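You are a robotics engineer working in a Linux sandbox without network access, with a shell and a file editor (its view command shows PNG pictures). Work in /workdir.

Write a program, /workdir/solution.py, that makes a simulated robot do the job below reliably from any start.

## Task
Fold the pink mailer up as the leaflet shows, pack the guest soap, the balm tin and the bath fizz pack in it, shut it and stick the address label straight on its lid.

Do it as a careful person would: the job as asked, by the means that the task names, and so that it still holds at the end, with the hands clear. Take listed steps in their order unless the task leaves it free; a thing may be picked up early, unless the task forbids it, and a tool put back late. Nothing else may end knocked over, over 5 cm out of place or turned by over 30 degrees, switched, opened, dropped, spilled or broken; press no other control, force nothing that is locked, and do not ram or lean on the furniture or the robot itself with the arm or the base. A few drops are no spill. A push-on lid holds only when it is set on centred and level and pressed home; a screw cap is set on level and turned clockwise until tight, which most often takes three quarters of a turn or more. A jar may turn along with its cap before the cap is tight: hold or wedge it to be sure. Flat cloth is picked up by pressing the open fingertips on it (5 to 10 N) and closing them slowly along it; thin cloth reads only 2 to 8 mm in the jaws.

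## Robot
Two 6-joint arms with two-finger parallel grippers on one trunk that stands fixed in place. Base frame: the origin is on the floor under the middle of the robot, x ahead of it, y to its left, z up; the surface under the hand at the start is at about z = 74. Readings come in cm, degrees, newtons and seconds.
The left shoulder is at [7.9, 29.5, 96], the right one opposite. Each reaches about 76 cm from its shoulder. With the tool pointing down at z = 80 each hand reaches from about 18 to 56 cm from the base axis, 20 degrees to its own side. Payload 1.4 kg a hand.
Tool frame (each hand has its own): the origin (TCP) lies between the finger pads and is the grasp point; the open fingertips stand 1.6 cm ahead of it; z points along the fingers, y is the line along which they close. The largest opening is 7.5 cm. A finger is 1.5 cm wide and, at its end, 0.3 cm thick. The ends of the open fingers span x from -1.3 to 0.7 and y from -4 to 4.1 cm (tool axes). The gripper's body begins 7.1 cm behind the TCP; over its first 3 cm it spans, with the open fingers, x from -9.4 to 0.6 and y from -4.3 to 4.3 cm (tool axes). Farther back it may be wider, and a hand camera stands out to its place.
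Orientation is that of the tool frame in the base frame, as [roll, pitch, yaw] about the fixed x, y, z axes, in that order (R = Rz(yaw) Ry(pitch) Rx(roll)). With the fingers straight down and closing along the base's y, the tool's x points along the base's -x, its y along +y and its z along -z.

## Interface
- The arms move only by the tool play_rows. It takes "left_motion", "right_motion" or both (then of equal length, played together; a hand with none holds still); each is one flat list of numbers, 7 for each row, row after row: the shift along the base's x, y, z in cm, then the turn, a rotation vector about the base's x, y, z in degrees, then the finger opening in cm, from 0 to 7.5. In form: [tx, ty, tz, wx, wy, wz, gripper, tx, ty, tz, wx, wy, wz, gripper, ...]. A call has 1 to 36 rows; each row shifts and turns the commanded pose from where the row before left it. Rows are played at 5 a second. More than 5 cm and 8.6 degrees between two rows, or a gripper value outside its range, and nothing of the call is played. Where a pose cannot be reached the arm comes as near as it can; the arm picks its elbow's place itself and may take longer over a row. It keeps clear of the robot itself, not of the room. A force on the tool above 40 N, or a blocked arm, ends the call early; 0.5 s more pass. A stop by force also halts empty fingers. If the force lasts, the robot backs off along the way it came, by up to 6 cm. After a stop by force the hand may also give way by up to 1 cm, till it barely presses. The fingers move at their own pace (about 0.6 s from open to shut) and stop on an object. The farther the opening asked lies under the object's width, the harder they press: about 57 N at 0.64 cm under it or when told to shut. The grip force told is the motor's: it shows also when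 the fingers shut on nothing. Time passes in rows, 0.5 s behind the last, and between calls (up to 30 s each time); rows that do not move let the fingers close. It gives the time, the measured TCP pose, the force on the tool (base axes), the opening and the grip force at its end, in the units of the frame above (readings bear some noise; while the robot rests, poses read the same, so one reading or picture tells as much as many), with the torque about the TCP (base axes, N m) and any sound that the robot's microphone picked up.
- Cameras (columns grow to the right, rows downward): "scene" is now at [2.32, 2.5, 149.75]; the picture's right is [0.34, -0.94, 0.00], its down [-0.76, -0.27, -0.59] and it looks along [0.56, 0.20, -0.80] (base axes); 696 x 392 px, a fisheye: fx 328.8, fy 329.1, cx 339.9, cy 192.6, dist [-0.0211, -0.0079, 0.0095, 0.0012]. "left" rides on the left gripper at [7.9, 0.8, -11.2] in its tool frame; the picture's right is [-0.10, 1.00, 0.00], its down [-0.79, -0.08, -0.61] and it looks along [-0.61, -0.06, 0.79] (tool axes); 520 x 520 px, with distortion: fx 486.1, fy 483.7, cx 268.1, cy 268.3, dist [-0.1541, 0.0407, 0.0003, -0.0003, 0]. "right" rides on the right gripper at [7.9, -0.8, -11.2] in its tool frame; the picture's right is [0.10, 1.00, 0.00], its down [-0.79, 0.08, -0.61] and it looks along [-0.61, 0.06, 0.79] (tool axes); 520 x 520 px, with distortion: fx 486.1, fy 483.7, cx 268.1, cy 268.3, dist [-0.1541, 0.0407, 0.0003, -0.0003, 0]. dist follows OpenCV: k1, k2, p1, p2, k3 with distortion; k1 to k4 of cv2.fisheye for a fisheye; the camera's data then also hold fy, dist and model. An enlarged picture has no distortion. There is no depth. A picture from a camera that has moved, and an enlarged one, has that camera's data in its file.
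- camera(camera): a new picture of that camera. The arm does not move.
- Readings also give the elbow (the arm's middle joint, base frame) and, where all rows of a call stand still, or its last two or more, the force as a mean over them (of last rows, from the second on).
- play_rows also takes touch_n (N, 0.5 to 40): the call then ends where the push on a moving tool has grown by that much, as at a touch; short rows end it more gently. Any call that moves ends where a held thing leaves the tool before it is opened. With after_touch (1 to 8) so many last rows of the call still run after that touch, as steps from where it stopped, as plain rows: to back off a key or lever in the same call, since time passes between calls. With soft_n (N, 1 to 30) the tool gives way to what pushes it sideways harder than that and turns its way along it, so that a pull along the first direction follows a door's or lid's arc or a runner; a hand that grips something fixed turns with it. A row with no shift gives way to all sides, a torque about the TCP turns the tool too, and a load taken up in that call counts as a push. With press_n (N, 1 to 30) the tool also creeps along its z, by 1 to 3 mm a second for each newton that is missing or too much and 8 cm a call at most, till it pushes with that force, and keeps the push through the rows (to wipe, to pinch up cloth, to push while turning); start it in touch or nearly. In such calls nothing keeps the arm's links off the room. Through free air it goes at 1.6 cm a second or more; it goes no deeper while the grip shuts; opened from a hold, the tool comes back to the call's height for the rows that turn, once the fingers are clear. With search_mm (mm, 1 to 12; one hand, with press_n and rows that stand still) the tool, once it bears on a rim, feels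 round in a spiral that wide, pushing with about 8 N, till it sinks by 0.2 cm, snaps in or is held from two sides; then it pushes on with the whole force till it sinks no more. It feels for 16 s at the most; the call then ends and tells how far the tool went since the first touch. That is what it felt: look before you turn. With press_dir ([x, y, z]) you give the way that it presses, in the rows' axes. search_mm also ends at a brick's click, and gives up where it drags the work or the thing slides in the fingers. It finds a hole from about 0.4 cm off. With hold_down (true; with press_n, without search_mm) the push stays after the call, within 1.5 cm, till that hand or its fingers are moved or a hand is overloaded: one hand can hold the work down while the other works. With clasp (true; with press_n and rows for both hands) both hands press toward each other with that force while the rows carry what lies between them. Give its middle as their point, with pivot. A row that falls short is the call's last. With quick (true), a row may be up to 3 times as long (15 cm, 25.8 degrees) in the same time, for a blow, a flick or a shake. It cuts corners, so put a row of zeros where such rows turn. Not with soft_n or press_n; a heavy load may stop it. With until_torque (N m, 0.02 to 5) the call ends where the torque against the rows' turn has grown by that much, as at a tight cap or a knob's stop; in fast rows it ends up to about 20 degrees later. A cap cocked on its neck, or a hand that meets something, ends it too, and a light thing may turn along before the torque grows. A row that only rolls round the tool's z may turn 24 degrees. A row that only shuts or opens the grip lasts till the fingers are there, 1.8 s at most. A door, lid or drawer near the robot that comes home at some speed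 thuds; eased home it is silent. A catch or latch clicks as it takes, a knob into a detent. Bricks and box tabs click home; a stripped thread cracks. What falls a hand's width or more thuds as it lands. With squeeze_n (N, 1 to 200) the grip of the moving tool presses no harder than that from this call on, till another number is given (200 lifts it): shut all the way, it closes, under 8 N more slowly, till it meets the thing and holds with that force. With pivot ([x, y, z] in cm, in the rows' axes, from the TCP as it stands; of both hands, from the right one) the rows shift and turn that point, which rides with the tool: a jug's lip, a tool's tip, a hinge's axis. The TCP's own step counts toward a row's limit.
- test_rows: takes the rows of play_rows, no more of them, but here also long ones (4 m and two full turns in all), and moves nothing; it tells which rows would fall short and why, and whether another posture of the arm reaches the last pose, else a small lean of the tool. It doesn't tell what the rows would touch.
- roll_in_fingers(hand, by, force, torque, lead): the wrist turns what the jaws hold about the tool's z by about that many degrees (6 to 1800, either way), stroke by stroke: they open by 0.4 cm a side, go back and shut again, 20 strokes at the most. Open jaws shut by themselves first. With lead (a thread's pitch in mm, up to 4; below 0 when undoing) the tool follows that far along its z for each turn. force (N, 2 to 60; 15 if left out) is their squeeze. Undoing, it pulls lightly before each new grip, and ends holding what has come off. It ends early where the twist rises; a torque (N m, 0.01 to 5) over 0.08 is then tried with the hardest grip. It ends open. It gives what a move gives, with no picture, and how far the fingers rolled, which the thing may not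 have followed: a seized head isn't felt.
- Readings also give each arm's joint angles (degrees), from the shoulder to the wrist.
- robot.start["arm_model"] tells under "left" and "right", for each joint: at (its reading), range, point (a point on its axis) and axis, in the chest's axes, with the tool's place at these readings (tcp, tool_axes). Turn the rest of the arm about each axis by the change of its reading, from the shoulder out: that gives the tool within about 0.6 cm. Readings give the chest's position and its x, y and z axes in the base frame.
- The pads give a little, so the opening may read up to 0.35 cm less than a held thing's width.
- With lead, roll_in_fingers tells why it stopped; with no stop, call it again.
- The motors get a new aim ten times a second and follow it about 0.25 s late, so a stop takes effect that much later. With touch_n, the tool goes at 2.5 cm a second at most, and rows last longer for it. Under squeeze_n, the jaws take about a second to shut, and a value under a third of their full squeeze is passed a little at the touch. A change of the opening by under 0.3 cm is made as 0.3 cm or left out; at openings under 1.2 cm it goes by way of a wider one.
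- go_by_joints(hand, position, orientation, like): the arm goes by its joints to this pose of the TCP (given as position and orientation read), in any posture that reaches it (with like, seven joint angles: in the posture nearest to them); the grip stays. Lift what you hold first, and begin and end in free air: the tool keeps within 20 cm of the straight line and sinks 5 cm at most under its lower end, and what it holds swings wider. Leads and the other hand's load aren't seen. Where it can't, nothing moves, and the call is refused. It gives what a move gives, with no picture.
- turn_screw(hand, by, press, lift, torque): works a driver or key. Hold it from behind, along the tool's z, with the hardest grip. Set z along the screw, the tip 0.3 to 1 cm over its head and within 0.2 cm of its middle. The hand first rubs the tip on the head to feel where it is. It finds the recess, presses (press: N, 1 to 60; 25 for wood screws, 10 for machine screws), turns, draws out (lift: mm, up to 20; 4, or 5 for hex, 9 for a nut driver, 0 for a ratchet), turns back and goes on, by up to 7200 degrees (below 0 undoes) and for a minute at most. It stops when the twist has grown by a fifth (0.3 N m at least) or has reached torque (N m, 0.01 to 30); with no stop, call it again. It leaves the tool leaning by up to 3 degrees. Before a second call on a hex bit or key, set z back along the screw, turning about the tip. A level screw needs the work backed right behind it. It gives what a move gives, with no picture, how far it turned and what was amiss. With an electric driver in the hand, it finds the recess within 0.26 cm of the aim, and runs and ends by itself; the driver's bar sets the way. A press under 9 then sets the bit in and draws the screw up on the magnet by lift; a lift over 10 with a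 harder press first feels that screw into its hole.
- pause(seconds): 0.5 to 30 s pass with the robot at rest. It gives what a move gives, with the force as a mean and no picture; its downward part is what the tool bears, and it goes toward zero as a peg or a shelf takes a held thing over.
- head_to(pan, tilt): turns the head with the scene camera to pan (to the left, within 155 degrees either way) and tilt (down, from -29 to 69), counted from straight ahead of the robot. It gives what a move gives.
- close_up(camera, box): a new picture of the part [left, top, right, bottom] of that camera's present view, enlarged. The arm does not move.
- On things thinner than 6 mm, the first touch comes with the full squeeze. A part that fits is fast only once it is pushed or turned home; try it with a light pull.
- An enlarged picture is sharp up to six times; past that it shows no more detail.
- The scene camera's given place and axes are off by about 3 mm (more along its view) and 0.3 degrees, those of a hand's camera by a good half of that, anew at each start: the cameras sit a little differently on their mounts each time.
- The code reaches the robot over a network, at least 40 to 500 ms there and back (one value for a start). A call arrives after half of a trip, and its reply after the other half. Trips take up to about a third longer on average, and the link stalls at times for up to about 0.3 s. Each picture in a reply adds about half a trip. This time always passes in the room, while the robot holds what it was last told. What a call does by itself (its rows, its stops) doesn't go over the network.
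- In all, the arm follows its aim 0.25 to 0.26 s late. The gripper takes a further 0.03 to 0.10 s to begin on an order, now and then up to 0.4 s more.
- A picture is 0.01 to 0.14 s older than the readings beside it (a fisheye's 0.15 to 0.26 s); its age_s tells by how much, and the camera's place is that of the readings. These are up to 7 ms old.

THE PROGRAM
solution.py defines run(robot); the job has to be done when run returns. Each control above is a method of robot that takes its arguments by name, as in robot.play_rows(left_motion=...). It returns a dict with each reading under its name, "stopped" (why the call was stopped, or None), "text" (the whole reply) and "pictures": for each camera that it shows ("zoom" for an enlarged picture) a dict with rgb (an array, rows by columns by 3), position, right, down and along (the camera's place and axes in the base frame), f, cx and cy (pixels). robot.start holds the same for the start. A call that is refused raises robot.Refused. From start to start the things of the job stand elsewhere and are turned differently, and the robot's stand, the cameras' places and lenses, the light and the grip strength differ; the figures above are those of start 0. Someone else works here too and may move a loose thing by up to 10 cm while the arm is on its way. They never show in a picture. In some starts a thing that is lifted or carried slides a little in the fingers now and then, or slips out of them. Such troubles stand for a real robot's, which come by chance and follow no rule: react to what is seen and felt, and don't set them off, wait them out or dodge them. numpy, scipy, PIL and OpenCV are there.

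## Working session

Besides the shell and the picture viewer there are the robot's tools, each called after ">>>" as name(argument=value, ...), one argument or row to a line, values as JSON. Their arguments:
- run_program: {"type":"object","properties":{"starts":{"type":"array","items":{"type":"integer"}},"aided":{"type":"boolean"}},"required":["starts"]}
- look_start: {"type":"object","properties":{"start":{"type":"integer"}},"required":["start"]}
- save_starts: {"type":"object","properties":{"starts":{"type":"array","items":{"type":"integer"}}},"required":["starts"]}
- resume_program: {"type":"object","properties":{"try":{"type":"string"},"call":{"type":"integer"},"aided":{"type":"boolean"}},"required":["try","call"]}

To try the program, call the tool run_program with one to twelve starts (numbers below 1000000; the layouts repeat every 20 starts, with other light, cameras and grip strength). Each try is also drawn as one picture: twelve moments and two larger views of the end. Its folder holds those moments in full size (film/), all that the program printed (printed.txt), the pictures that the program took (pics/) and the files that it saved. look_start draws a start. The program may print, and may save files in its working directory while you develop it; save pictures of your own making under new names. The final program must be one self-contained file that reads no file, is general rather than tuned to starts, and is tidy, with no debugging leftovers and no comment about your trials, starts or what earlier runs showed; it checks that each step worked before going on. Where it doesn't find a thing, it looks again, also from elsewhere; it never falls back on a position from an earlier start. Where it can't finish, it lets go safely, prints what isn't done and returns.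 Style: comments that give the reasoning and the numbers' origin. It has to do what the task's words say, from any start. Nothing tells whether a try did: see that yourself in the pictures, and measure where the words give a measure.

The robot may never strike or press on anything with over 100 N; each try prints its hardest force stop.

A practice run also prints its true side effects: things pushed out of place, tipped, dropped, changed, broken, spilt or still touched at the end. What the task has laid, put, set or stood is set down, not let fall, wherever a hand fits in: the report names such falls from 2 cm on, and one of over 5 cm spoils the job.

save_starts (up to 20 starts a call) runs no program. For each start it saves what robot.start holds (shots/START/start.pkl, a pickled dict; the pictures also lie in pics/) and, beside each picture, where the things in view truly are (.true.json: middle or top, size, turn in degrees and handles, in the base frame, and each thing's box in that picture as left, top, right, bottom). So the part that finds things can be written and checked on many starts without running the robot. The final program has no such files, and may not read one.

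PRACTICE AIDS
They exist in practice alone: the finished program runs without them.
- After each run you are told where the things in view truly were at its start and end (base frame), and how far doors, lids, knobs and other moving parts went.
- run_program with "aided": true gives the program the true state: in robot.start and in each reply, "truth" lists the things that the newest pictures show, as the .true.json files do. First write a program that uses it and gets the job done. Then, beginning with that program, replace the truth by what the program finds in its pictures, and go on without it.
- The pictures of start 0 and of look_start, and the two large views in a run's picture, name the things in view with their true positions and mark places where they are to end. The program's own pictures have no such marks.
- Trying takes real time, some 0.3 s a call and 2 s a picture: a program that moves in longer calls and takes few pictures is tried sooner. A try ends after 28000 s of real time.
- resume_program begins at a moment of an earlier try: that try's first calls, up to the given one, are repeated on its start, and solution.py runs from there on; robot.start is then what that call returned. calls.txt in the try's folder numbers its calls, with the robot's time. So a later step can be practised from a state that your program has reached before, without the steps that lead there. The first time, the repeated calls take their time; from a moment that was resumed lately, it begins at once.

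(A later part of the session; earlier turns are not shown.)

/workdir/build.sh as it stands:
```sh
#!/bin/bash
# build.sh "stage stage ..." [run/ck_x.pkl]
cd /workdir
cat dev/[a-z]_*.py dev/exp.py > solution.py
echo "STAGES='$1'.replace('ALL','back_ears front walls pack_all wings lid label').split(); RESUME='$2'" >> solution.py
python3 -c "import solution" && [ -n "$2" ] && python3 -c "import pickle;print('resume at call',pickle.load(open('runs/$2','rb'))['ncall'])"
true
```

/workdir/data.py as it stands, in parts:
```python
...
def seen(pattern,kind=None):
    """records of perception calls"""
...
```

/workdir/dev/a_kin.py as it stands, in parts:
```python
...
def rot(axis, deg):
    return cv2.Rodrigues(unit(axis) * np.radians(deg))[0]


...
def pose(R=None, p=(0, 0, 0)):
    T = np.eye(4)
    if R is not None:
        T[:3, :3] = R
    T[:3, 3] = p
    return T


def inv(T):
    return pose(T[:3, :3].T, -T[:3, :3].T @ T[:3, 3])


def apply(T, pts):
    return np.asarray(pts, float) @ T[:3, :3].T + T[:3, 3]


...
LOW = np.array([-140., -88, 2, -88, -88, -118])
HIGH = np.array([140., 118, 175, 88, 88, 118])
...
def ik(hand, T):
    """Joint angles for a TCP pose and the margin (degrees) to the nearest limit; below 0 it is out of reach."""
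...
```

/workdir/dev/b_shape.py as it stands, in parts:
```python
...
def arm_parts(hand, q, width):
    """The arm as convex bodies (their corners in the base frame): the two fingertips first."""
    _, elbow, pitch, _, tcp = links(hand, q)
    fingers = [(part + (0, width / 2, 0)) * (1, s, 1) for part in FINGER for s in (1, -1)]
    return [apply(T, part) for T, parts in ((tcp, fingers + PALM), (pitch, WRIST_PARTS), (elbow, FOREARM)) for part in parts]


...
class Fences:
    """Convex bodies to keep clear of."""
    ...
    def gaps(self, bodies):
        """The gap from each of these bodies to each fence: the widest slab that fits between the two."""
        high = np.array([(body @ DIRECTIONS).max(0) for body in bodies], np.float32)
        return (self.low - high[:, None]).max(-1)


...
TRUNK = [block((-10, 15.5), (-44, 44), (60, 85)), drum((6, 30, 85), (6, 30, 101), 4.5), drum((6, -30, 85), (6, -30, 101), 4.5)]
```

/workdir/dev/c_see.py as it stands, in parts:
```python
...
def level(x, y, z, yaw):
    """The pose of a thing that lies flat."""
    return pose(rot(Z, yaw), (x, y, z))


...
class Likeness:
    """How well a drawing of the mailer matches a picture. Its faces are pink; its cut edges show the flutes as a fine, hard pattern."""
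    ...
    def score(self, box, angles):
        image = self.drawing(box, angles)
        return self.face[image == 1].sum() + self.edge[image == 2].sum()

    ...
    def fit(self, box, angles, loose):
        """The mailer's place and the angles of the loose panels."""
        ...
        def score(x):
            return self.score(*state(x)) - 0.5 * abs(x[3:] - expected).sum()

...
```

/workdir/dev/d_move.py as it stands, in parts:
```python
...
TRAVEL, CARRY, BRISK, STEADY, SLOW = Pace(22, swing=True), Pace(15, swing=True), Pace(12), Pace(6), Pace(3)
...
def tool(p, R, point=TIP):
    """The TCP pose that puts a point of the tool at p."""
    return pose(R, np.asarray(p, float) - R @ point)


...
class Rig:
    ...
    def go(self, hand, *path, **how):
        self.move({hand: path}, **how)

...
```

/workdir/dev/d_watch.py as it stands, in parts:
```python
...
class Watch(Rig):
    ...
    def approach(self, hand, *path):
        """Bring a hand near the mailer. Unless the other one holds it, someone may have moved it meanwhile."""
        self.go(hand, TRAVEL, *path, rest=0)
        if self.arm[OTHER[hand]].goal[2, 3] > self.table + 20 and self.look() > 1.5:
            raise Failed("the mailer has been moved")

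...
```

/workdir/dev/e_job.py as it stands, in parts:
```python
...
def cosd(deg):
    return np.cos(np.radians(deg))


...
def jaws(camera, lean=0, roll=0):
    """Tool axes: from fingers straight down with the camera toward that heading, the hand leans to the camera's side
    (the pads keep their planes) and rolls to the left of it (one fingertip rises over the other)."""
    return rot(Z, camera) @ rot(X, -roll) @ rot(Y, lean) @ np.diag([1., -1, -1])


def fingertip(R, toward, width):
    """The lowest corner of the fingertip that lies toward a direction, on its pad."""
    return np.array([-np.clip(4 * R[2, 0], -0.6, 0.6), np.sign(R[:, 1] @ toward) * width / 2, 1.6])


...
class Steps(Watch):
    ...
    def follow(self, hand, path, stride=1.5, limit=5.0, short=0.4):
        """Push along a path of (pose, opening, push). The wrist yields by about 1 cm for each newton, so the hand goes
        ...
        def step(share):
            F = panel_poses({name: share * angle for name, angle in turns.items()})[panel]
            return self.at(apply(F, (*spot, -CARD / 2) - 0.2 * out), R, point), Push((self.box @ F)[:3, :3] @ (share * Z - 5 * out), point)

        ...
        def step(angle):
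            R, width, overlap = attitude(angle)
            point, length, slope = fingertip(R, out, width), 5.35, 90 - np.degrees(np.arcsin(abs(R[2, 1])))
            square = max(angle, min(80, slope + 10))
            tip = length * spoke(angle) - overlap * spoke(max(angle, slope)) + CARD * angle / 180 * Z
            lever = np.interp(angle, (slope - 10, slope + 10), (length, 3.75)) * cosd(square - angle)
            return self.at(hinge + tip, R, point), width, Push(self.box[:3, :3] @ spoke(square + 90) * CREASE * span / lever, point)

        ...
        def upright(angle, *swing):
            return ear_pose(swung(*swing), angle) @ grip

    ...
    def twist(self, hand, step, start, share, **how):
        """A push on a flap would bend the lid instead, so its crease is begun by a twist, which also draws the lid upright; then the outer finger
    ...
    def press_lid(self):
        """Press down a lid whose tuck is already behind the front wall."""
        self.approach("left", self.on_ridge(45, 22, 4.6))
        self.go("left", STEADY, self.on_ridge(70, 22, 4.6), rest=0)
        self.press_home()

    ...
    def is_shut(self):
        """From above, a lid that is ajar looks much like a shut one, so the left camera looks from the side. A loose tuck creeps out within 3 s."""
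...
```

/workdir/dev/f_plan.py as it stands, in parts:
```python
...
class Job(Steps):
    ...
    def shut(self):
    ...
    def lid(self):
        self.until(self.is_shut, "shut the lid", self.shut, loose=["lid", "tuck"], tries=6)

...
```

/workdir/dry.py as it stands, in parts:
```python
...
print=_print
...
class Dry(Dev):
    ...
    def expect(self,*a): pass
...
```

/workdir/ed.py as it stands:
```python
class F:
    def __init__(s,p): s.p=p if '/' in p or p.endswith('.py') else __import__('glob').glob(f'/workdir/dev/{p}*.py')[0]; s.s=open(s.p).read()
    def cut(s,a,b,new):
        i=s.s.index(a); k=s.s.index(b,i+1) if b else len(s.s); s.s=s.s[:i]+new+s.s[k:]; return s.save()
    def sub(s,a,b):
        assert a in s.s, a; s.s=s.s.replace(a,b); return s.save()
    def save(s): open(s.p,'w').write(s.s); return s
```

```bash
cd /workdir && cat > /tmp/lidm.py <<'E'
exec(open('/workdir/data.py').read())
for r in seen('1[34][0-8]_start*','look'):
    if r.stage=='lid' and r.angles['tuck'] in (107,127) and hasattr(r,'tang'):
        L=Likeness(r.view,r.wood,r.hiding)
        b,a=L.fit(r.box,r.angles,('lid',))
        s0=L.score(b,a)
        sc={t:L.score(b,a|{'tuck':t})-s0 for t in range(30,75,2)}
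        t=max(sc,key=sc.get)
        f2=[L.fit(r.box,r.angles|{'tuck':t},('lid',)) for t in (35,50,65)]
        s2=max(L.score(*f) for f in f2)-s0
        print(r.run,r.angles['tuck'],f"true {r.tang['lid']:.0f}/{r.tang['tuck']:.0f} half {t} {sc[t]:.0f} {s2:.0f}", '<<<' if (r.tang['tuck']<75) else '')
E
python3 /tmp/lidm.py | sed 's/_start/_/' | sort -k7 -n | awk 'NR%6==0 || NR>70' | paste - - - | cut -c1-170
```

```text
142_81 107 true 4/117 half 32 -476 -513 	134_74 107 true 4/112 half 34 -445 -284 	142_80 107 true 4/102 half 34 -421 -423 
142_88 107 true 3/110 half 32 -333 -312 	133_55 107 true 2/107 half 34 -297 -277 	134_60 127 true 4/128 half 34 -277 -320 
141_246 127 true 2/127 half 34 -264 -306 	134_60 107 true 4/113 half 30 -255 -243 	134_65 127 true 2/130 half 34 -240 -222 
146_94 127 true 3/127 half 34 -220 -252 	146_90 127 true 4/121 half 32 -194 -267 	133_50 127 true 4/113 half 32 -178 -102 
141_78 127 true 4/121 half 34 -172 -235 	134_68 127 true 3/123 half 34 -159 -187 	141_227 127 true 5/114 half 32 -156 -153 
133_57 107 true 3/112 half 30 -151 -122 	146_94 107 true 1/117 half 36 -149 -136 	142_88 127 true 4/122 half 32 -144 -141 
134_64 107 true 3/90 half 32 -137 -81 	141_227 107 true 6/88 half 30 -105 40 	146_96 127 true 1/133 half 52 -95 -96 
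146_98 127 true 2/131 half 32 -77 -45 	142_84 127 true 2/129 half 44 -54 25 	134_64 127 true 4/118 half 34 -53 -53 
142_84 107 true 0/114 half 40 -52 -26 	146_97 127 true 2/135 half 46 -10 40 	134_63 107 true 5/78 half 74 -1 -404 
141_76 107 true 0/107 half 30 15 -7 	148_99 107 true 17/65 half 62 49 10 <<<	148_99 107 true 10/70 half 70 55 106 <<<
134_67 107 true 1/118 half 36 59 62 	133_56 107 true 0/121 half 32 63 191 	148_99 107 true 8/78 half 74 68 -486 
148_99 107 true 10/69 half 66 74 -26 <<<	140_237 107 true 3/124 half 30 100 190 	148_99 107 true 15/64 half 60 101 9 <<<
146_99 107 true 20/57 half 54 107 -67 <<<	140_237 127 true 3/131 half 34 139 149 	146_207 107 true 3/115 half 32 143 190 
141_78 107 true 3/94 half 30 152 197 	146_98 107 true 1/107 half 38 183 330 	146_97 107 true 1/104 half 30 198 407 
134_67 107 true -1/65 half 38 204 857 <<<	148_99 127 true 10/61 half 58 220 -23 <<<	134_67 107 true -1/65 half 34 231 644 <<<
134_63 107 true -1/45 half 32 263 396 <<<	146_96 107 true 1/120 half 30 263 248 	148_99 127 true 17/38 half 36 411 510 <<<
148_99 127 true 16/39 half 38 443 463 <<<	148_99 127 true 9/38 half 36 457 572 <<<	148_99 127 true 10/39 half 36 467 438 <<<
148_99 107 true 9/39 half 38 520 411 <<<	146_99 127 true 20/30 half 30 532 323 <<<	148_99 107 true 6/35 half 34 569 493 <<<
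141_246 107 true -0/64 half 62 625 754 <<<	134_72 107 true -1/64 half 62 643 739 <<<	141_246 107 true -0/64 half 62 643 575 <<<
134_72 107 true -1/64 half 60 785 709 <<<	140_237 107 true -0/66 half 64 795 800 <<<	140_237 107 true -0/66 half 64 828 895 <<<
```

```bash
cd /workdir && cat > /tmp/e.py <<'E'
from ed import F
F('e_').cut('''    def twist(self''','''    def fold_wing''','''    def twist(self, hand, step, start, share, radius):
        """A push on a flap would bend the lid instead, so its crease is begun by a twist, which also draws the lid upright."""
        turn = min(78, start + 10)
        self.approach(hand, step(X, start - 12, min(78, start + 24), 4, 0, 7.5))
        pinch = step(X, start - 35, turn, 4, 0, radius + 0.6), step(X, start, turn, 0, 0, radius), 0, 0
        self.angles["lid"] = 0
        self.go(hand, STEADY, *pinch, *(step(X, angle, angle, 0, share, radius) for angle in np.linspace(min(78, start + 15), 78, 4)), rest=0)

''').sub('''            self.twist(hand, step, self.angles[wing], 0, limit=2.5)
''','''            self.twist(hand, step, self.angles[wing], 0, 2.8)
            self.go(hand, step(X, 80, 78, 3, 0.8, 3), 3, rest=0)
            self.follow(hand, [step(X, angle, 78, 3, 1, 3) for angle in range(90, 123, 4)], limit=2.5)
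''').sub('''After the twist the wing rests at about 60 degrees. One finger then bends it on to 145 while the other backs the lid, which leaves it at
        85: between''','''Twisted and pushed past square, the wing rests at about 60 degrees. One finger then bends it on to 145 while the other backs the lid,
        which leaves it at 85: between''').sub('(1.3, 0, -4))','(1, 0, -3.6))').cut('''        # The crease goes on yielding, and past 125''','''        self.angles["tuck"] = 107''','''        self.twist("right", step, self.angles["tuck"], 1.4, 3.2)
        # The twist is eased before the jaws open, or the tuck's edge would slide along the pad and tip the lid.
        self.go("right", step(X, 60, 60, 0, 1.1, 3.2), step(X, 64, 58, 3, 1.1, 3.2), 3, rest=0)
        # The crease goes on yielding, and past 125 degrees the finger would slide off the tuck: stop early and ease the push.
        self.follow("right", [step(X, angle, min(78, angle - 20), 3, 1, 3.2) for angle in range(80, 119, 2)], 1.2, limit=4, short=0.7)
        self.go("right", step(X, 118, 78, 3, 1.15, 3.2))
''')
E
PYTHONPATH=. python3 /tmp/e.py && cat >> dev/exp.py <<'E'
def x_shut1(j): j.shut(); print(j.is_shut())
E
./build.sh "x_shut1" 146_start99/ck_wings.pkl
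```

```text
resume at call 337
```

>>> resume_program(
  try="146_start99",
  call=337,
  aided=true,
)

```text
start 99: the program ran to its end; ended at 735 s after 13 calls; force stops 0; side effects: none; picture: runs/149_start99/film.png
truly, at the start (base frame, cm): pink mailer middle [41.0, -3.0, 74.1], turned -110.0 degrees; guest soap middle [62.7, 36.0, 75.9], turned 119.0 degrees; pink mailer inside top [41.4, -3.2, 74.3], turned -110.0 degrees; balm tin middle [55.9, 32.2, 75.8], turned 119.0 degrees; bath fizz pack middle [49.1, 28.5, 76.0], turned 119.0 degrees; address label middle [44.6, -40.4, 81.5], turned -69.0 degrees; pink mailer right front ear middle [29.6, -10.6, 74.1], turned to -0.0 degrees (shut 90.0, open 0.0); pink mailer front wall middle [33.2, -0.2, 74.1], turned to 0.0 degrees (shut 90.0, open 0.0); pink mailer right outer wall middle [37.1, -13.9, 74.1], turned to -0.0 degrees (shut 90.0, open 0.0); pink mailer right wall top middle [36.1, -16.7, 74.1], turned to 0.0 degrees (shut 90.0, open 0.0); pink mailer right inner wall middle [35.1, -19.4, 74.1], turned to 0.0 degrees (shut 90.0, open 0.0); pink mailer left front ear middle [37.0, 10.0, 74.1], turned to -0.0 degrees (shut 90.0, open 0.0); pink mailer right back ear middle [44.9, -16.1, 74.1], turned to 0.0 degrees (shut 90.0, open 0.0); pink mailer back wall middle [48.8, -5.9, 74.1], turned to -0.0 degrees (shut 90.0, open 0.0); pink mailer left outer wall middle [44.9, 7.8, 74.1], turned to -0.0 degrees (shut 90.0, open 0.0); pink mailer left wall top middle [45.9, 10.6, 74.1], turned to 0.0 degrees (shut 90.0, open 0.0)
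truly, at the end (base frame, cm): pink mailer middle [45.6, 2.1, 74.1], turned -95.0 degrees; guest soap middle [48.5, -0.5, 75.4], turned 87.0 degrees; pink mailer inside top [46.0, 2.0, 74.3], turned -95.0 degrees; balm tin middle [44.1, -0.1, 75.3], turned 113.0 degrees; bath fizz pack middle [46.1, 5.6, 75.5], turned 178.0 degrees; address label middle [44.6, -40.4, 81.5], turned -69.0 degrees; label feeder middle [48.2, -39.0, 77.7], turned -69.0 degrees; gift board middle [55.9, 32.2, 74.4], turned 119.0 degrees; pink mailer left front ear middle [43.1, 10.8, 76.7], turned to 89.5 degrees (shut 90.0, open 0.0); pink mailer left wall top middle [46.3, 10.6, 79.5], turned to 81.2 degrees (shut 90.0, open 0.0)
truly, parts that move: pink mailer right front ear turns from 90 (shut) to 0 (open) degrees: -0 at the start, -0 to 89.5 on the way, 89.5 at the end; pink mailer front wall turns from 90 (shut) to 0 (open) degrees: 0 at the start, 0 to 89.4 on the way, 89.4 at the end; pink mailer right outer wall turns from 90 (shut) to 0 (open) degrees: -0 at the start, -0 to 89.6 on the way, 89.6 at the end; pink mailer right wall top turns from 90 (shut) to 0 (open) degrees: 0 at the start, 0 to 79.7 on the way, 79.7 at the end; pink mailer right inner wall turns from 90 (shut) to 0 (open) degrees: 0 at the start, 0 to 99.4 on the way, 99.4 at the end; pink mailer left front ear turns from 90 (shut) to 0 (open) degrees: -0 at the start, -0 to 89.5 on the way, 89.5 at the end; pink mailer right back ear turns from 90 (shut) to 0 (open) degrees: 0 at the start, 0 to 0 on the way, 0 at the end; pink mailer back wall turns from 90 (shut) to 0 (open) degrees: -0 at the start, -0 to 91.3 on the way, 91.3 at the end
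```

```bash
cd /workdir && ./LL 149_start99 | head -30
```

```text
338 r[ 6.1 -3.7 23.6] e[-0.2 0.1 -0.1] r[0 1 0] f[1.2 0.3 0.1] w4.0/0 box[-0.4 -0. 0.1] -0/0 Lid=4
339 @ 388 box[-0.4 -0. 0.1] -0/0 Lid=4
340 r[ 2.8 -3.6 16.6] e[-0.2 0.2 -0.5] r[0 1 1] f[-0.4 -1.4 -3.6] w0.2/57 box[ 0.6 -0. 0.6] -0/5 Lid=9 tuck flap=74
341 r[ 2.8 -4.2 16.7] e[-0.4 -0.4 -1.1] r[-1 2 0] f[ 2.3 0.9 -3.5] w3.0/0 box[ 0.6 -0. 0.1] -0/0 Lid=13 tuck flap=44
342 r[ 2.8 -4.3 16.2] e[-0.1 -0.5 -0.8] r[-1 2 -1] f[-0. -0.1 -1.9] w3.0/1 box[ 0.6 -0. 0.1] -0/0 Lid=15 tuck flap=43
343 r[ 3.4 -4. 15.3] e[ 0.2 -0.2 0.3] r[0 1 0] f[-0.8 -0.4 -2.1] w3.0/2 box[ 0.6 -0. 0.1] -0/0 Lid=20 tuck flap=55
344 r[ 3.4 -4. 15.3] e[ 0.1 -0.2 0.4] r[0 0 0] f[ 0.6 0.3 -2.8] w3.0/2
345 r[ 3.3 -4. 15.3] e[ 0.1 -0.2 0.3] r[0 0 0] f[ 1.3 0.5 -3.8] w3.0/2 box[ 0.6 -0. 0.1] -0/0 Lid=20 tuck flap=56
   SEE 346 [0.  0.2 0.1] tuck:56>107
346 @ 395 box[-0.4 -0. 0.1] -1/0 Lid=20 tuck flap=56
347 r[ -2.1 -11.6 19. ] e[ 0.3 -0. 1.3] r[ 1 -2 -1] f[-3.3 -1.8 0.6] w3.0/0 box[-1.4 -0.6 0.1] -6/0 Lid=7 tuck flap=36
348 r[-23.2 -48.1 22.9] e[0.1 0.1 0.5] r[-1 -1 0] f[-0.5 0. -2.9] w3.0/0 box[-1.4 -0.6 0.1] -6/0 Lid~7 tuck flap~36
<run_path>.Failed: the tuck is not held bent x_shut1 shut work close fold_tuck
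349 @fail 398 box[-1.4 -0.6 0.1] -6/0 Lid~7 tuck flap~36
```

```bash
cd /workdir && cat > /tmp/r.py <<'E'
exec(open('/workdir/data.py').read())
print(LOW,HIGH)
for x,y in ((46.5,3.5),(48.5,3.5),(44.5,3.5),(46.5,0)):
  box=level(x,y,74,0); print(x,y)
  for cam,lean in ((-90,40),(-90,48),(-90,58),(-90,68),(90,-48),(90,-60),(90,-75)):
    out=[]
    for turn in (10,30,50,70,78,90,100,110,120):
        R=rot(-Y,turn)@jaws(cam,lean); tip=np.array([5.6,-3.8,16.4])+3*rot(-Y,turn)@Z
        q,m=ik('right',box@tool(tip,R))
        g=Fences(TRUNK).gaps(arm_parts('right',q,0)).min(0)[0]
        k=np.minimum(q-LOW,HIGH-q).argmin()
        out.append(f'{turn}:{m:.0f}j{k+1}/{g:.0f}')
    print('  ',cam,lean,*out)
E
python3 /tmp/r.py
```

```text
[-140.  -88.    2.  -88.  -88. -118.] [140. 118. 175.  88.  88. 118.]
46.5 3.5
   -90 40 10:21j4/27 30:56j6/28 50:50j6/22 70:34j4/14 78:19j4/10 90:-2j4/7 100:-16j4/6 110:-27j4/7 120:-35j4/9
   -90 48 10:30j4/27 30:56j6/27 50:49j6/22 70:31j4/14 78:17j4/11 90:-2j4/8 100:-16j4/8 110:-26j4/8 120:-33j4/10
   -90 58 10:39j5/27 30:46j5/27 50:48j6/21 70:27j4/14 78:15j4/12 90:-2j4/10 100:-13j4/9 110:-23j4/10 120:-29j4/11
   -90 68 10:29j5/26 30:34j5/26 50:39j5/21 70:25j4/15 78:15j4/14 90:1j4/12 100:-9j4/12 110:-17j4/12 120:-23j4/13
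   90 -48 10:5j6/26 30:8j6/26 50:13j6/22 70:20j6/17 78:19j4/15 90:3j4/14 100:-9j4/14 110:-19j4/14 120:-27j4/15
   90 -60 10:2j6/25 30:7j6/25 50:13j6/23 70:20j6/19 78:22j4/18 90:8j4/17 100:-2j4/17 110:-10j4/17 120:-18j4/18
   90 -75 10:-10j6/23 30:-1j6/23 50:8j6/22 70:18j6/21 78:22j6/20 90:16j4/20 100:10j4/20 110:3j4/19 120:-3j4/19
48.5 3.5
   -90 40 10:13j4/26 30:54j6/27 50:49j6/24 70:36j4/15 78:21j4/12 90:1j4/9 100:-13j4/8 110:-24j4/9 120:-31j4/11
   -90 48 10:21j4/27 30:55j6/27 50:48j6/23 70:33j4/15 78:19j4/12 90:1j4/10 100:-12j4/9 110:-22j4/10 120:-29j4/12
   -90 58 10:31j5/27 30:45j5/27 50:48j6/23 70:30j4/16 78:18j4/14 90:2j4/11 100:-10j4/11 110:-19j4/12 120:-26j4/13
   -90 68 10:28j5/26 30:34j5/26 50:38j5/22 70:28j4/17 78:18j4/15 90:4j4/14 100:-6j4/14 110:-14j4/14 120:-20j4/15
   90 -48 10:6j6/26 30:9j6/26 50:14j6/24 70:20j6/19 78:23j4/17 90:7j4/16 100:-5j4/16 110:-15j4/16 120:-23j4/16
   90 -60 10:3j6/25 30:7j6/24 50:13j6/24 70:20j6/21 78:23j6/20 90:12j4/19 100:2j4/19 110:-7j4/18 120:-14j4/17
   90 -75 10:-9j6/23 30:-1j6/23 50:8j6/22 70:18j6/21 78:22j6/21 90:20j4/20 100:13j4/20 110:7j4/19 120:1j4/19
44.5 3.5
   -90 40 10:30j4/28 30:57j6/27 50:51j6/21 70:32j4/13 78:17j4/9 90:-5j4/5 100:-20j4/5 110:-31j4/5 120:-38j4/7
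   -90 48 10:38j5/28 30:57j6/27 50:49j3/21 70:29j4/13 78:14j4/10 90:-6j4/6 100:-19j4/6 110:-30j4/6 120:-37j4/8
   -90 58 10:39j5/27 30:47j5/27 50:47j3/20 70:25j4/13 78:12j4/10 90:-5j4/8 100:-17j4/7 110:-26j4/8 120:-33j4/9
   -90 68 10:29j5/27 30:35j5/26 50:40j5/19 70:22j4/14 78:12j4/12 90:-3j4/10 100:-13j4/10 110:-21j4/10 120:-27j4/11
   90 -48 10:4j6/26 30:7j6/26 50:13j6/21 70:20j6/15 78:16j4/14 90:-0j4/12 100:-12j4/12 110:-23j4/12 120:-31j4/13
   90 -60 10:1j6/25 30:6j6/25 50:12j6/21 70:20j6/18 78:18j4/16 90:5j4/15 100:-5j4/15 110:-14j4/15 120:-22j4/16
   90 -75 10:-11j6/23 30:-2j6/23 50:8j6/22 70:18j6/20 78:22j4/18 90:13j4/18 100:6j4/18 110:-0j4/18 120:-6j4/19
46.5 0
   -90 40 10:26j4/28 30:53j6/28 50:47j6/22 70:32j4/14 78:16j4/10 90:-6j4/7 100:-21j4/6 110:-32j4/7 120:-39j4/9
   -90 48 10:34j4/28 30:52j6/28 50:46j6/22 70:29j4/14 78:15j4/11 90:-6j4/8 100:-20j4/7 110:-30j4/8 120:-38j4/10
   -90 58 10:36j5/28 30:42j5/27 50:46j6/22 70:27j4/14 78:13j4/12 90:-5j4/9 100:-17j4/9 110:-27j4/10 120:-34j4/11
   -90 68 10:26j5/27 30:31j5/26 50:35j5/21 70:25j4/16 78:14j4/14 90:-2j4/12 100:-12j4/12 110:-21j4/12 120:-28j4/13
   90 -48 10:11j6/26 30:13j6/26 50:16j6/22 70:22j6/17 78:18j4/15 90:1j4/14 100:-11j4/14 110:-22j4/14 120:-31j4/15
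   90 -60 10:9j6/25 30:12j6/25 50:16j6/23 70:22j6/19 78:21j4/18 90:7j4/17 100:-4j4/17 110:-13j4/18 120:-22j4/18
   90 -75 10:-1j6/24 30:5j6/23 50:12j6/23 70:20j6/21 78:23j5/20 90:15j4/20 100:7j4/20 110:-0j4/20 120:-7j4/19
```

```bash
cd /workdir && cat > /tmp/e.py <<'E'
from ed import F
F('e_').cut('''        self.twist("right", step, self.angles["tuck"], 1.4, 3.2)''','''        self.angles["tuck"] = 107''','''        self.twist("right", step, self.angles["tuck"], 1.3, 3.2)
        # The lid is let lean before the jaws open, or it would do so by itself and slide the crease under the fingertip.
        self.go("right", step(X, 78, 78, 0, 1.2, 3.2, 1.6, -12), SLOW, step(X, 82, 78, 3, 1.1, 3.2, 1.6, -12), 3, rest=0)
        # The crease goes on yielding, and past 125 degrees the finger would slide off the tuck: stop early and ease the push.
        path = [step(X, angle, 78, 3, 1, 3.2, np.interp(angle, (98, 118), (1.6, 0.6))) for angle in range(90, 119, 2)]
        self.follow("right", path, 1.2, limit=4, short=0.7)
        self.go("right", step(X, 118, 78, 3, 1.15, 3.2, 0.6))
''')
E
PYTHONPATH=. python3 /tmp/e.py && python3 - <<'E'
exec(open('/workdir/data.py').read())
print(rot(np.cross(Z,-X),-12)@np.array([1,0,-3.6]))
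E
./build.sh "x_shut1" 146_start99/ck_wings.pkl
```

```text
[ 0.23  0.   -3.73]
resume at call 337
```

>>> resume_program(
  try="146_start99",
  call=337,
  aided=true,
)

```text
start 99: the program ran to its end; ended at 779 s after 24 calls; force stops 0; side effects: none; picture: runs/150_start99/film.png
truly, at the start (base frame, cm): pink mailer middle [41.0, -3.0, 74.1], turned -110.0 degrees; guest soap middle [62.7, 36.0, 75.9], turned 119.0 degrees; pink mailer inside top [41.4, -3.2, 74.3], turned -110.0 degrees; balm tin middle [55.9, 32.2, 75.8], turned 119.0 degrees; bath fizz pack middle [49.1, 28.5, 76.0], turned 119.0 degrees; address label middle [44.6, -40.4, 81.5], turned -69.0 degrees; pink mailer right front ear middle [29.6, -10.6, 74.1], turned to -0.0 degrees (shut 90.0, open 0.0); pink mailer front wall middle [33.2, -0.2, 74.1], turned to 0.0 degrees (shut 90.0, open 0.0); pink mailer right outer wall middle [37.1, -13.9, 74.1], turned to -0.0 degrees (shut 90.0, open 0.0); pink mailer right wall top middle [36.1, -16.7, 74.1], turned to 0.0 degrees (shut 90.0, open 0.0); pink mailer right inner wall middle [35.1, -19.4, 74.1], turned to 0.0 degrees (shut 90.0, open 0.0); pink mailer left front ear middle [37.0, 10.0, 74.1], turned to -0.0 degrees (shut 90.0, open 0.0); pink mailer right back ear middle [44.9, -16.1, 74.1], turned to 0.0 degrees (shut 90.0, open 0.0); pink mailer back wall middle [48.8, -5.9, 74.1], turned to -0.0 degrees (shut 90.0, open 0.0); pink mailer left outer wall middle [44.9, 7.8, 74.1], turned to -0.0 degrees (shut 90.0, open 0.0); pink mailer left wall top middle [45.9, 10.6, 74.1], turned to 0.0 degrees (shut 90.0, open 0.0)
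truly, at the end (base frame, cm): pink mailer middle [47.3, 3.2, 74.1], turned -92.0 degrees; address label middle [44.6, -40.4, 81.5], turned -69.0 degrees; label feeder middle [48.2, -39.0, 77.7], turned -69.0 degrees; gift board middle [55.9, 32.2, 74.4], turned 119.0 degrees; pink mailer left front ear middle [44.4, 11.8, 76.7], turned to 89.5 degrees (shut 90.0, open 0.0); pink mailer left wall top middle [47.6, 11.7, 79.5], turned to 81.2 degrees (shut 90.0, open 0.0)
truly, parts that move: pink mailer right front ear turns from 90 (shut) to 0 (open) degrees: -0 at the start, -0 to 89.5 on the way, 89.5 at the end; pink mailer front wall turns from 90 (shut) to 0 (open) degrees: 0 at the start, 0 to 89.6 on the way, 89.3 at the end; pink mailer right outer wall turns from 90 (shut) to 0 (open) degrees: -0 at the start, -0 to 89.6 on the way, 89.6 at the end; pink mailer right wall top turns from 90 (shut) to 0 (open) degrees: 0 at the start, 0 to 79.7 on the way, 79.7 at the end; pink mailer right inner wall turns from 90 (shut) to 0 (open) degrees: 0 at the start, 0 to 99.4 on the way, 99.4 at the end; pink mailer left front ear turns from 90 (shut) to 0 (open) degrees: -0 at the start, -0 to 89.5 on the way, 89.5 at the end; pink mailer right back ear turns from 90 (shut) to 0 (open) degrees: 0 at the start, 0 to 0 on the way, 0 at the end; pink mailer back wall turns from 90 (shut) to 0 (open) degrees: -0 at the start, -0 to 91.2 on the way, 91.2 at the end
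```

```bash
cd /workdir && ./LL 150_start99 | head -30
```

```text
338 r[ 6.1 -3.7 23.6] e[-0.2 0.1 -0.1] r[0 1 0] f[1.2 0.3 0.1] w4.0/0 box[-0.4 -0. 0.1] -0/0 Lid=4
339 @ 388 box[-0.4 -0. 0.1] -0/0 Lid=4
340 r[ 2.8 -3.6 16.7] e[-0.2 0.2 -0.4] r[0 1 1] f[-0.4 -1.5 -3.5] w0.2/57 box[ 0.4 -0. 0.7] -0/6 Lid=9 tuck flap=75
341 r[ 0.9 -3.7 16.4] e[-0.4 0.1 -0.5] r[0 1 1] f[ 2.2 0.7 -3.7] w3.1/1 box[ 0.4 -0. 0.1] -0/0 Lid=12 tuck flap=68
342 r[ 1. -3.7 16.4] e[-0.3 0.1 -0.1] r[0 1 0] f[ 3.4 1.1 -3.6] w3.1/2
343 r[ 2. -3.4 16.3] e[-0.1 0.4 0.9] r[ 1 -1 0] f[ 1.7 -0.4 -4.1] w3.1/2 box[0.9 0.3 0.1] -3/0 Lid=11 tuck flap=71
344 r[ 2.4 -3.4 16.2] e[-0.1 0.4 1.2] r[ 1 -1 0] f[ 2.2 -0.1 -5.1] w3.1/2 box[0.9 0.3 0.2] -3/0 Lid=9 tuck flap=75
345 r[ 2.5 -3.4 15.7] e[-0.2 0.4 0.8] r[ 1 -1 1] f[ 2.6 -0.1 -6.2] w3.1/3 box[0.9 0.3 0.2] -3/0 Lid=9 tuck flap=85
346 r[ 2.6 -3.4 16. ] e[-0. 0.4 1.1] r[ 1 -1 1] f[ 1.3 -0.4 -4.5] w3.1/2 box[0.9 0.3 0.2] -3/0 Lid=8 tuck flap=80
   SEE 347 [-0.   0.2  0.8] tuck:80>107
347 @ 396 box[-0.4 -0. 0.1] -1/0 Lid=8 tuck flap=80
348 l[ 4.4 1. 14.9] e[-1.1 -0.5 0.5] r[-1 2 0] f[ 1.4 0.5 -2.3] w2.9/1 box[-0.4 -0. 0.2] -0/0 Lid=9 tuck flap=113
349 r[ -3.4 -11.2 17.9] e[0.1 0.2 1.1] r[ 1 -1 -1] f[-3. -2.6 0.9] w3.0/0 box[-0.4 -0. 0.2] -0/0 Lid=9 tuck flap=114
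350 r[-21.7 -49.4 22.7] e[-0.1 -0.1 0.3] r[-1 -1 0] f[ 0.1 0.5 -0.8] w3.0/0 box[-0.4 -0. 0.1] -0/0 Lid=9 tuck flap=114
351 @ 400 box[-0.4 0.1 0.1] -0/0 Lid=9 tuck flap=114
352 l[-3.2 1.6 8.2] e[-0.4 0.1 -0.3] r[0 0 0] f[ 3.2 -1.9 -4.3] w3.2/0 box[0. 0.3 0.1] -1/0 Lid=72 tuck flap=108
353 l[-2.8 1.3 8.1] e[ 0.2 -0.2 0.2] r[ 0 -1 0] f[-5.4 4.9 3.4] w4.6/1 box[0. 0.3 0.1] -1/0 Lid=73 tuck flap=101
354 l[-3.9 1.5 4.9] e[-0.6 -0. -0.6] r[1 0 0] f[-3. 4.1 -5.7] w4.6/1 box[0. 0.3 0.1] -1/0 Lid=91 tuck flap=88
355 l[-6.3 0.9 17.1] e[-0.1 -0.2 0.3] r[ 0 -1 0] f[-1.1 1.8 1.9] w4.6/0 box[0. 0.3 0.1] -1/0 Lid=91 tuck flap=88
356 l[-22.7 42.9 22.3] e[ 0.1 0. -0.1] r[ 0 -1 0] f[-0.2 -0.1 1.7] w4.6/0 box[0. 0.3 0.1] -1/0 Lid~91 tuck flap~88
357 @ 407 box[-0.3 0. 0.1] 0/0 Lid~91 tuck flap~88
358 l[-0.3 13.9 8.9] e[-0.3 -0.1 -0.1] r[0 0 0] f[-0.3 0.6 1. ] w7.3/0 box[-0.3 0. 0.1] 0/0 Lid=91 tuck flap=88
   lid 90
360 l[-24.2 41.8 22.4] e[ 0.1 -0.1 -0. ] r[ 1 -1 -1] f[-0.2 0. 2.3] w7.3/0 box[-0.3 0. 0.1] 0/0 Lid~91 tuck flap~88
True
== x_shut1 done: call 360 t 776.1
```

```bash
cd /workdir && cat > labstat.py <<'E'
exec(open('/workdir/data.py').read())
for f in sorted(glob.glob(f'/workdir/runs/{sys.argv[1]}_start*/truths.jsonl')):
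    t={}
    for n,p,tr in map(json.loads,open(f)): t|={x['name']:x for x in tr or []}
    b,l=t['pink mailer'],t['address label']
    if l['centre'][2]<80.5: print(f.split('/')[-2],apply(inv(level(*b['centre'][:2],74,b['yaw']+90)),l['centre']).round(2),(l['yaw']-b['yaw']+90)%180-90)
E
python3 labstat.py '14[126]'
```

```text
141_start227 [ 0.27 -1.9   5.5 ] -2.0
141_start246 [ 0.43 -1.79  5.4 ] 1.0
141_start62 [-0.23 -1.69  5.4 ] 0.0
141_start70 [ 0.03 -3.21  5.4 ] -2.0
141_start71 [-0.18 -2.2   5.4 ] 0.0
141_start73 [-0.06 -2.3   5.4 ] 0.0
141_start75 [ 0.6 -2.2  5.5] -1.0
141_start76 [ 0.76 -2.41  5.5 ] 0.0
141_start78 [ 0.33 -2.11  5.4 ] -1.0
141_start82 [-0.38 -2.29  5.4 ] -1.0
142_start77 [ 0.  -2.2  5.4] 0.0
142_start79 [ 0.13 -2.11  5.4 ] -1.0
142_start80 [-0.51 -2.08  5.5 ] 0.0
142_start81 [-0.48 -2.07  5.5 ] 0.0
142_start84 [-0.18 -2.4   5.5 ] 0.0
142_start85 [-0.6 -2.3  5.4] 0.0
142_start87 [-1.62 -2.22  5.4 ] -2.0
142_start88 [-0.2 -1.9  5.4] -1.0
146_start207 [ 0.52 -2.22  5.5 ] 0.0
146_start89 [ 0.39 -2.12  5.5 ] 0.0
146_start90 [ 0.4 -2.6  5.5] -1.0
146_start91 [ 0.06 -2.5   5.4 ] -1.0
146_start92 [ 0.6 -2.2  5.4] -1.0
146_start93 [ 0.3 -2.   5.5] 0.0
146_start94 [ 0.17 -1.8   5.4 ] -1.0
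146_start95 [ 0.73 -1.99  5.5 ] 0.0
146_start96 [ 0.16 -2.1   5.4 ] -1.0
146_start97 [ 0.49 -2.13  5.5 ] -1.0
146_start98 [ 0.33 -2.11  5.4 ] -1.0
```

```bash
cd /workdir && cat > /tmp/e.py <<'E'
from ed import F
F('e_').sub("pose(p=(7.5 - 7.5 * cosd(rise), 0,","pose(p=(7.15 - 7.5 * cosd(rise), 0,")
F('f_').sub('''            self.press_lid()
        else:
''','''            self.press_lid()
        else:
            self.expect(self.angles["lid"] < 30, "the lid is half shut with its tuck outside")
''')
E
PYTHONPATH=. python3 /tmp/e.py
./build.sh "prepare x_v ALL"; python3 dry.py ALL 11 2>&1 | tail -5 | cut -c1-200; awk 'length>150' dev/[a-y]_*.py | grep -v '#dev'
```

```text
   walls t=342 hands=0.4[4, 6]@104 cmd hands=1.7[11, 11]@126 cmd trunk=1.9[9]@127 card=-3.5[3, 13]@128
   pack_all t=423 card=-0.9[2, 13]@155 stuff=0.5[0, 3]@159
   wings t=526 hands=2.4[6, 11]@193 cmd trunk=0.7[9]@187 card=-2.0[5, 3]@188
   lid t=581 card=-0.5[2, 3]@234 joint=8.6[3]@231
   label t=646 cmd hands=1.6[3, 1]@250 card=0.2[2, 3]@250 stuff=0.9[1, 0]@244
```

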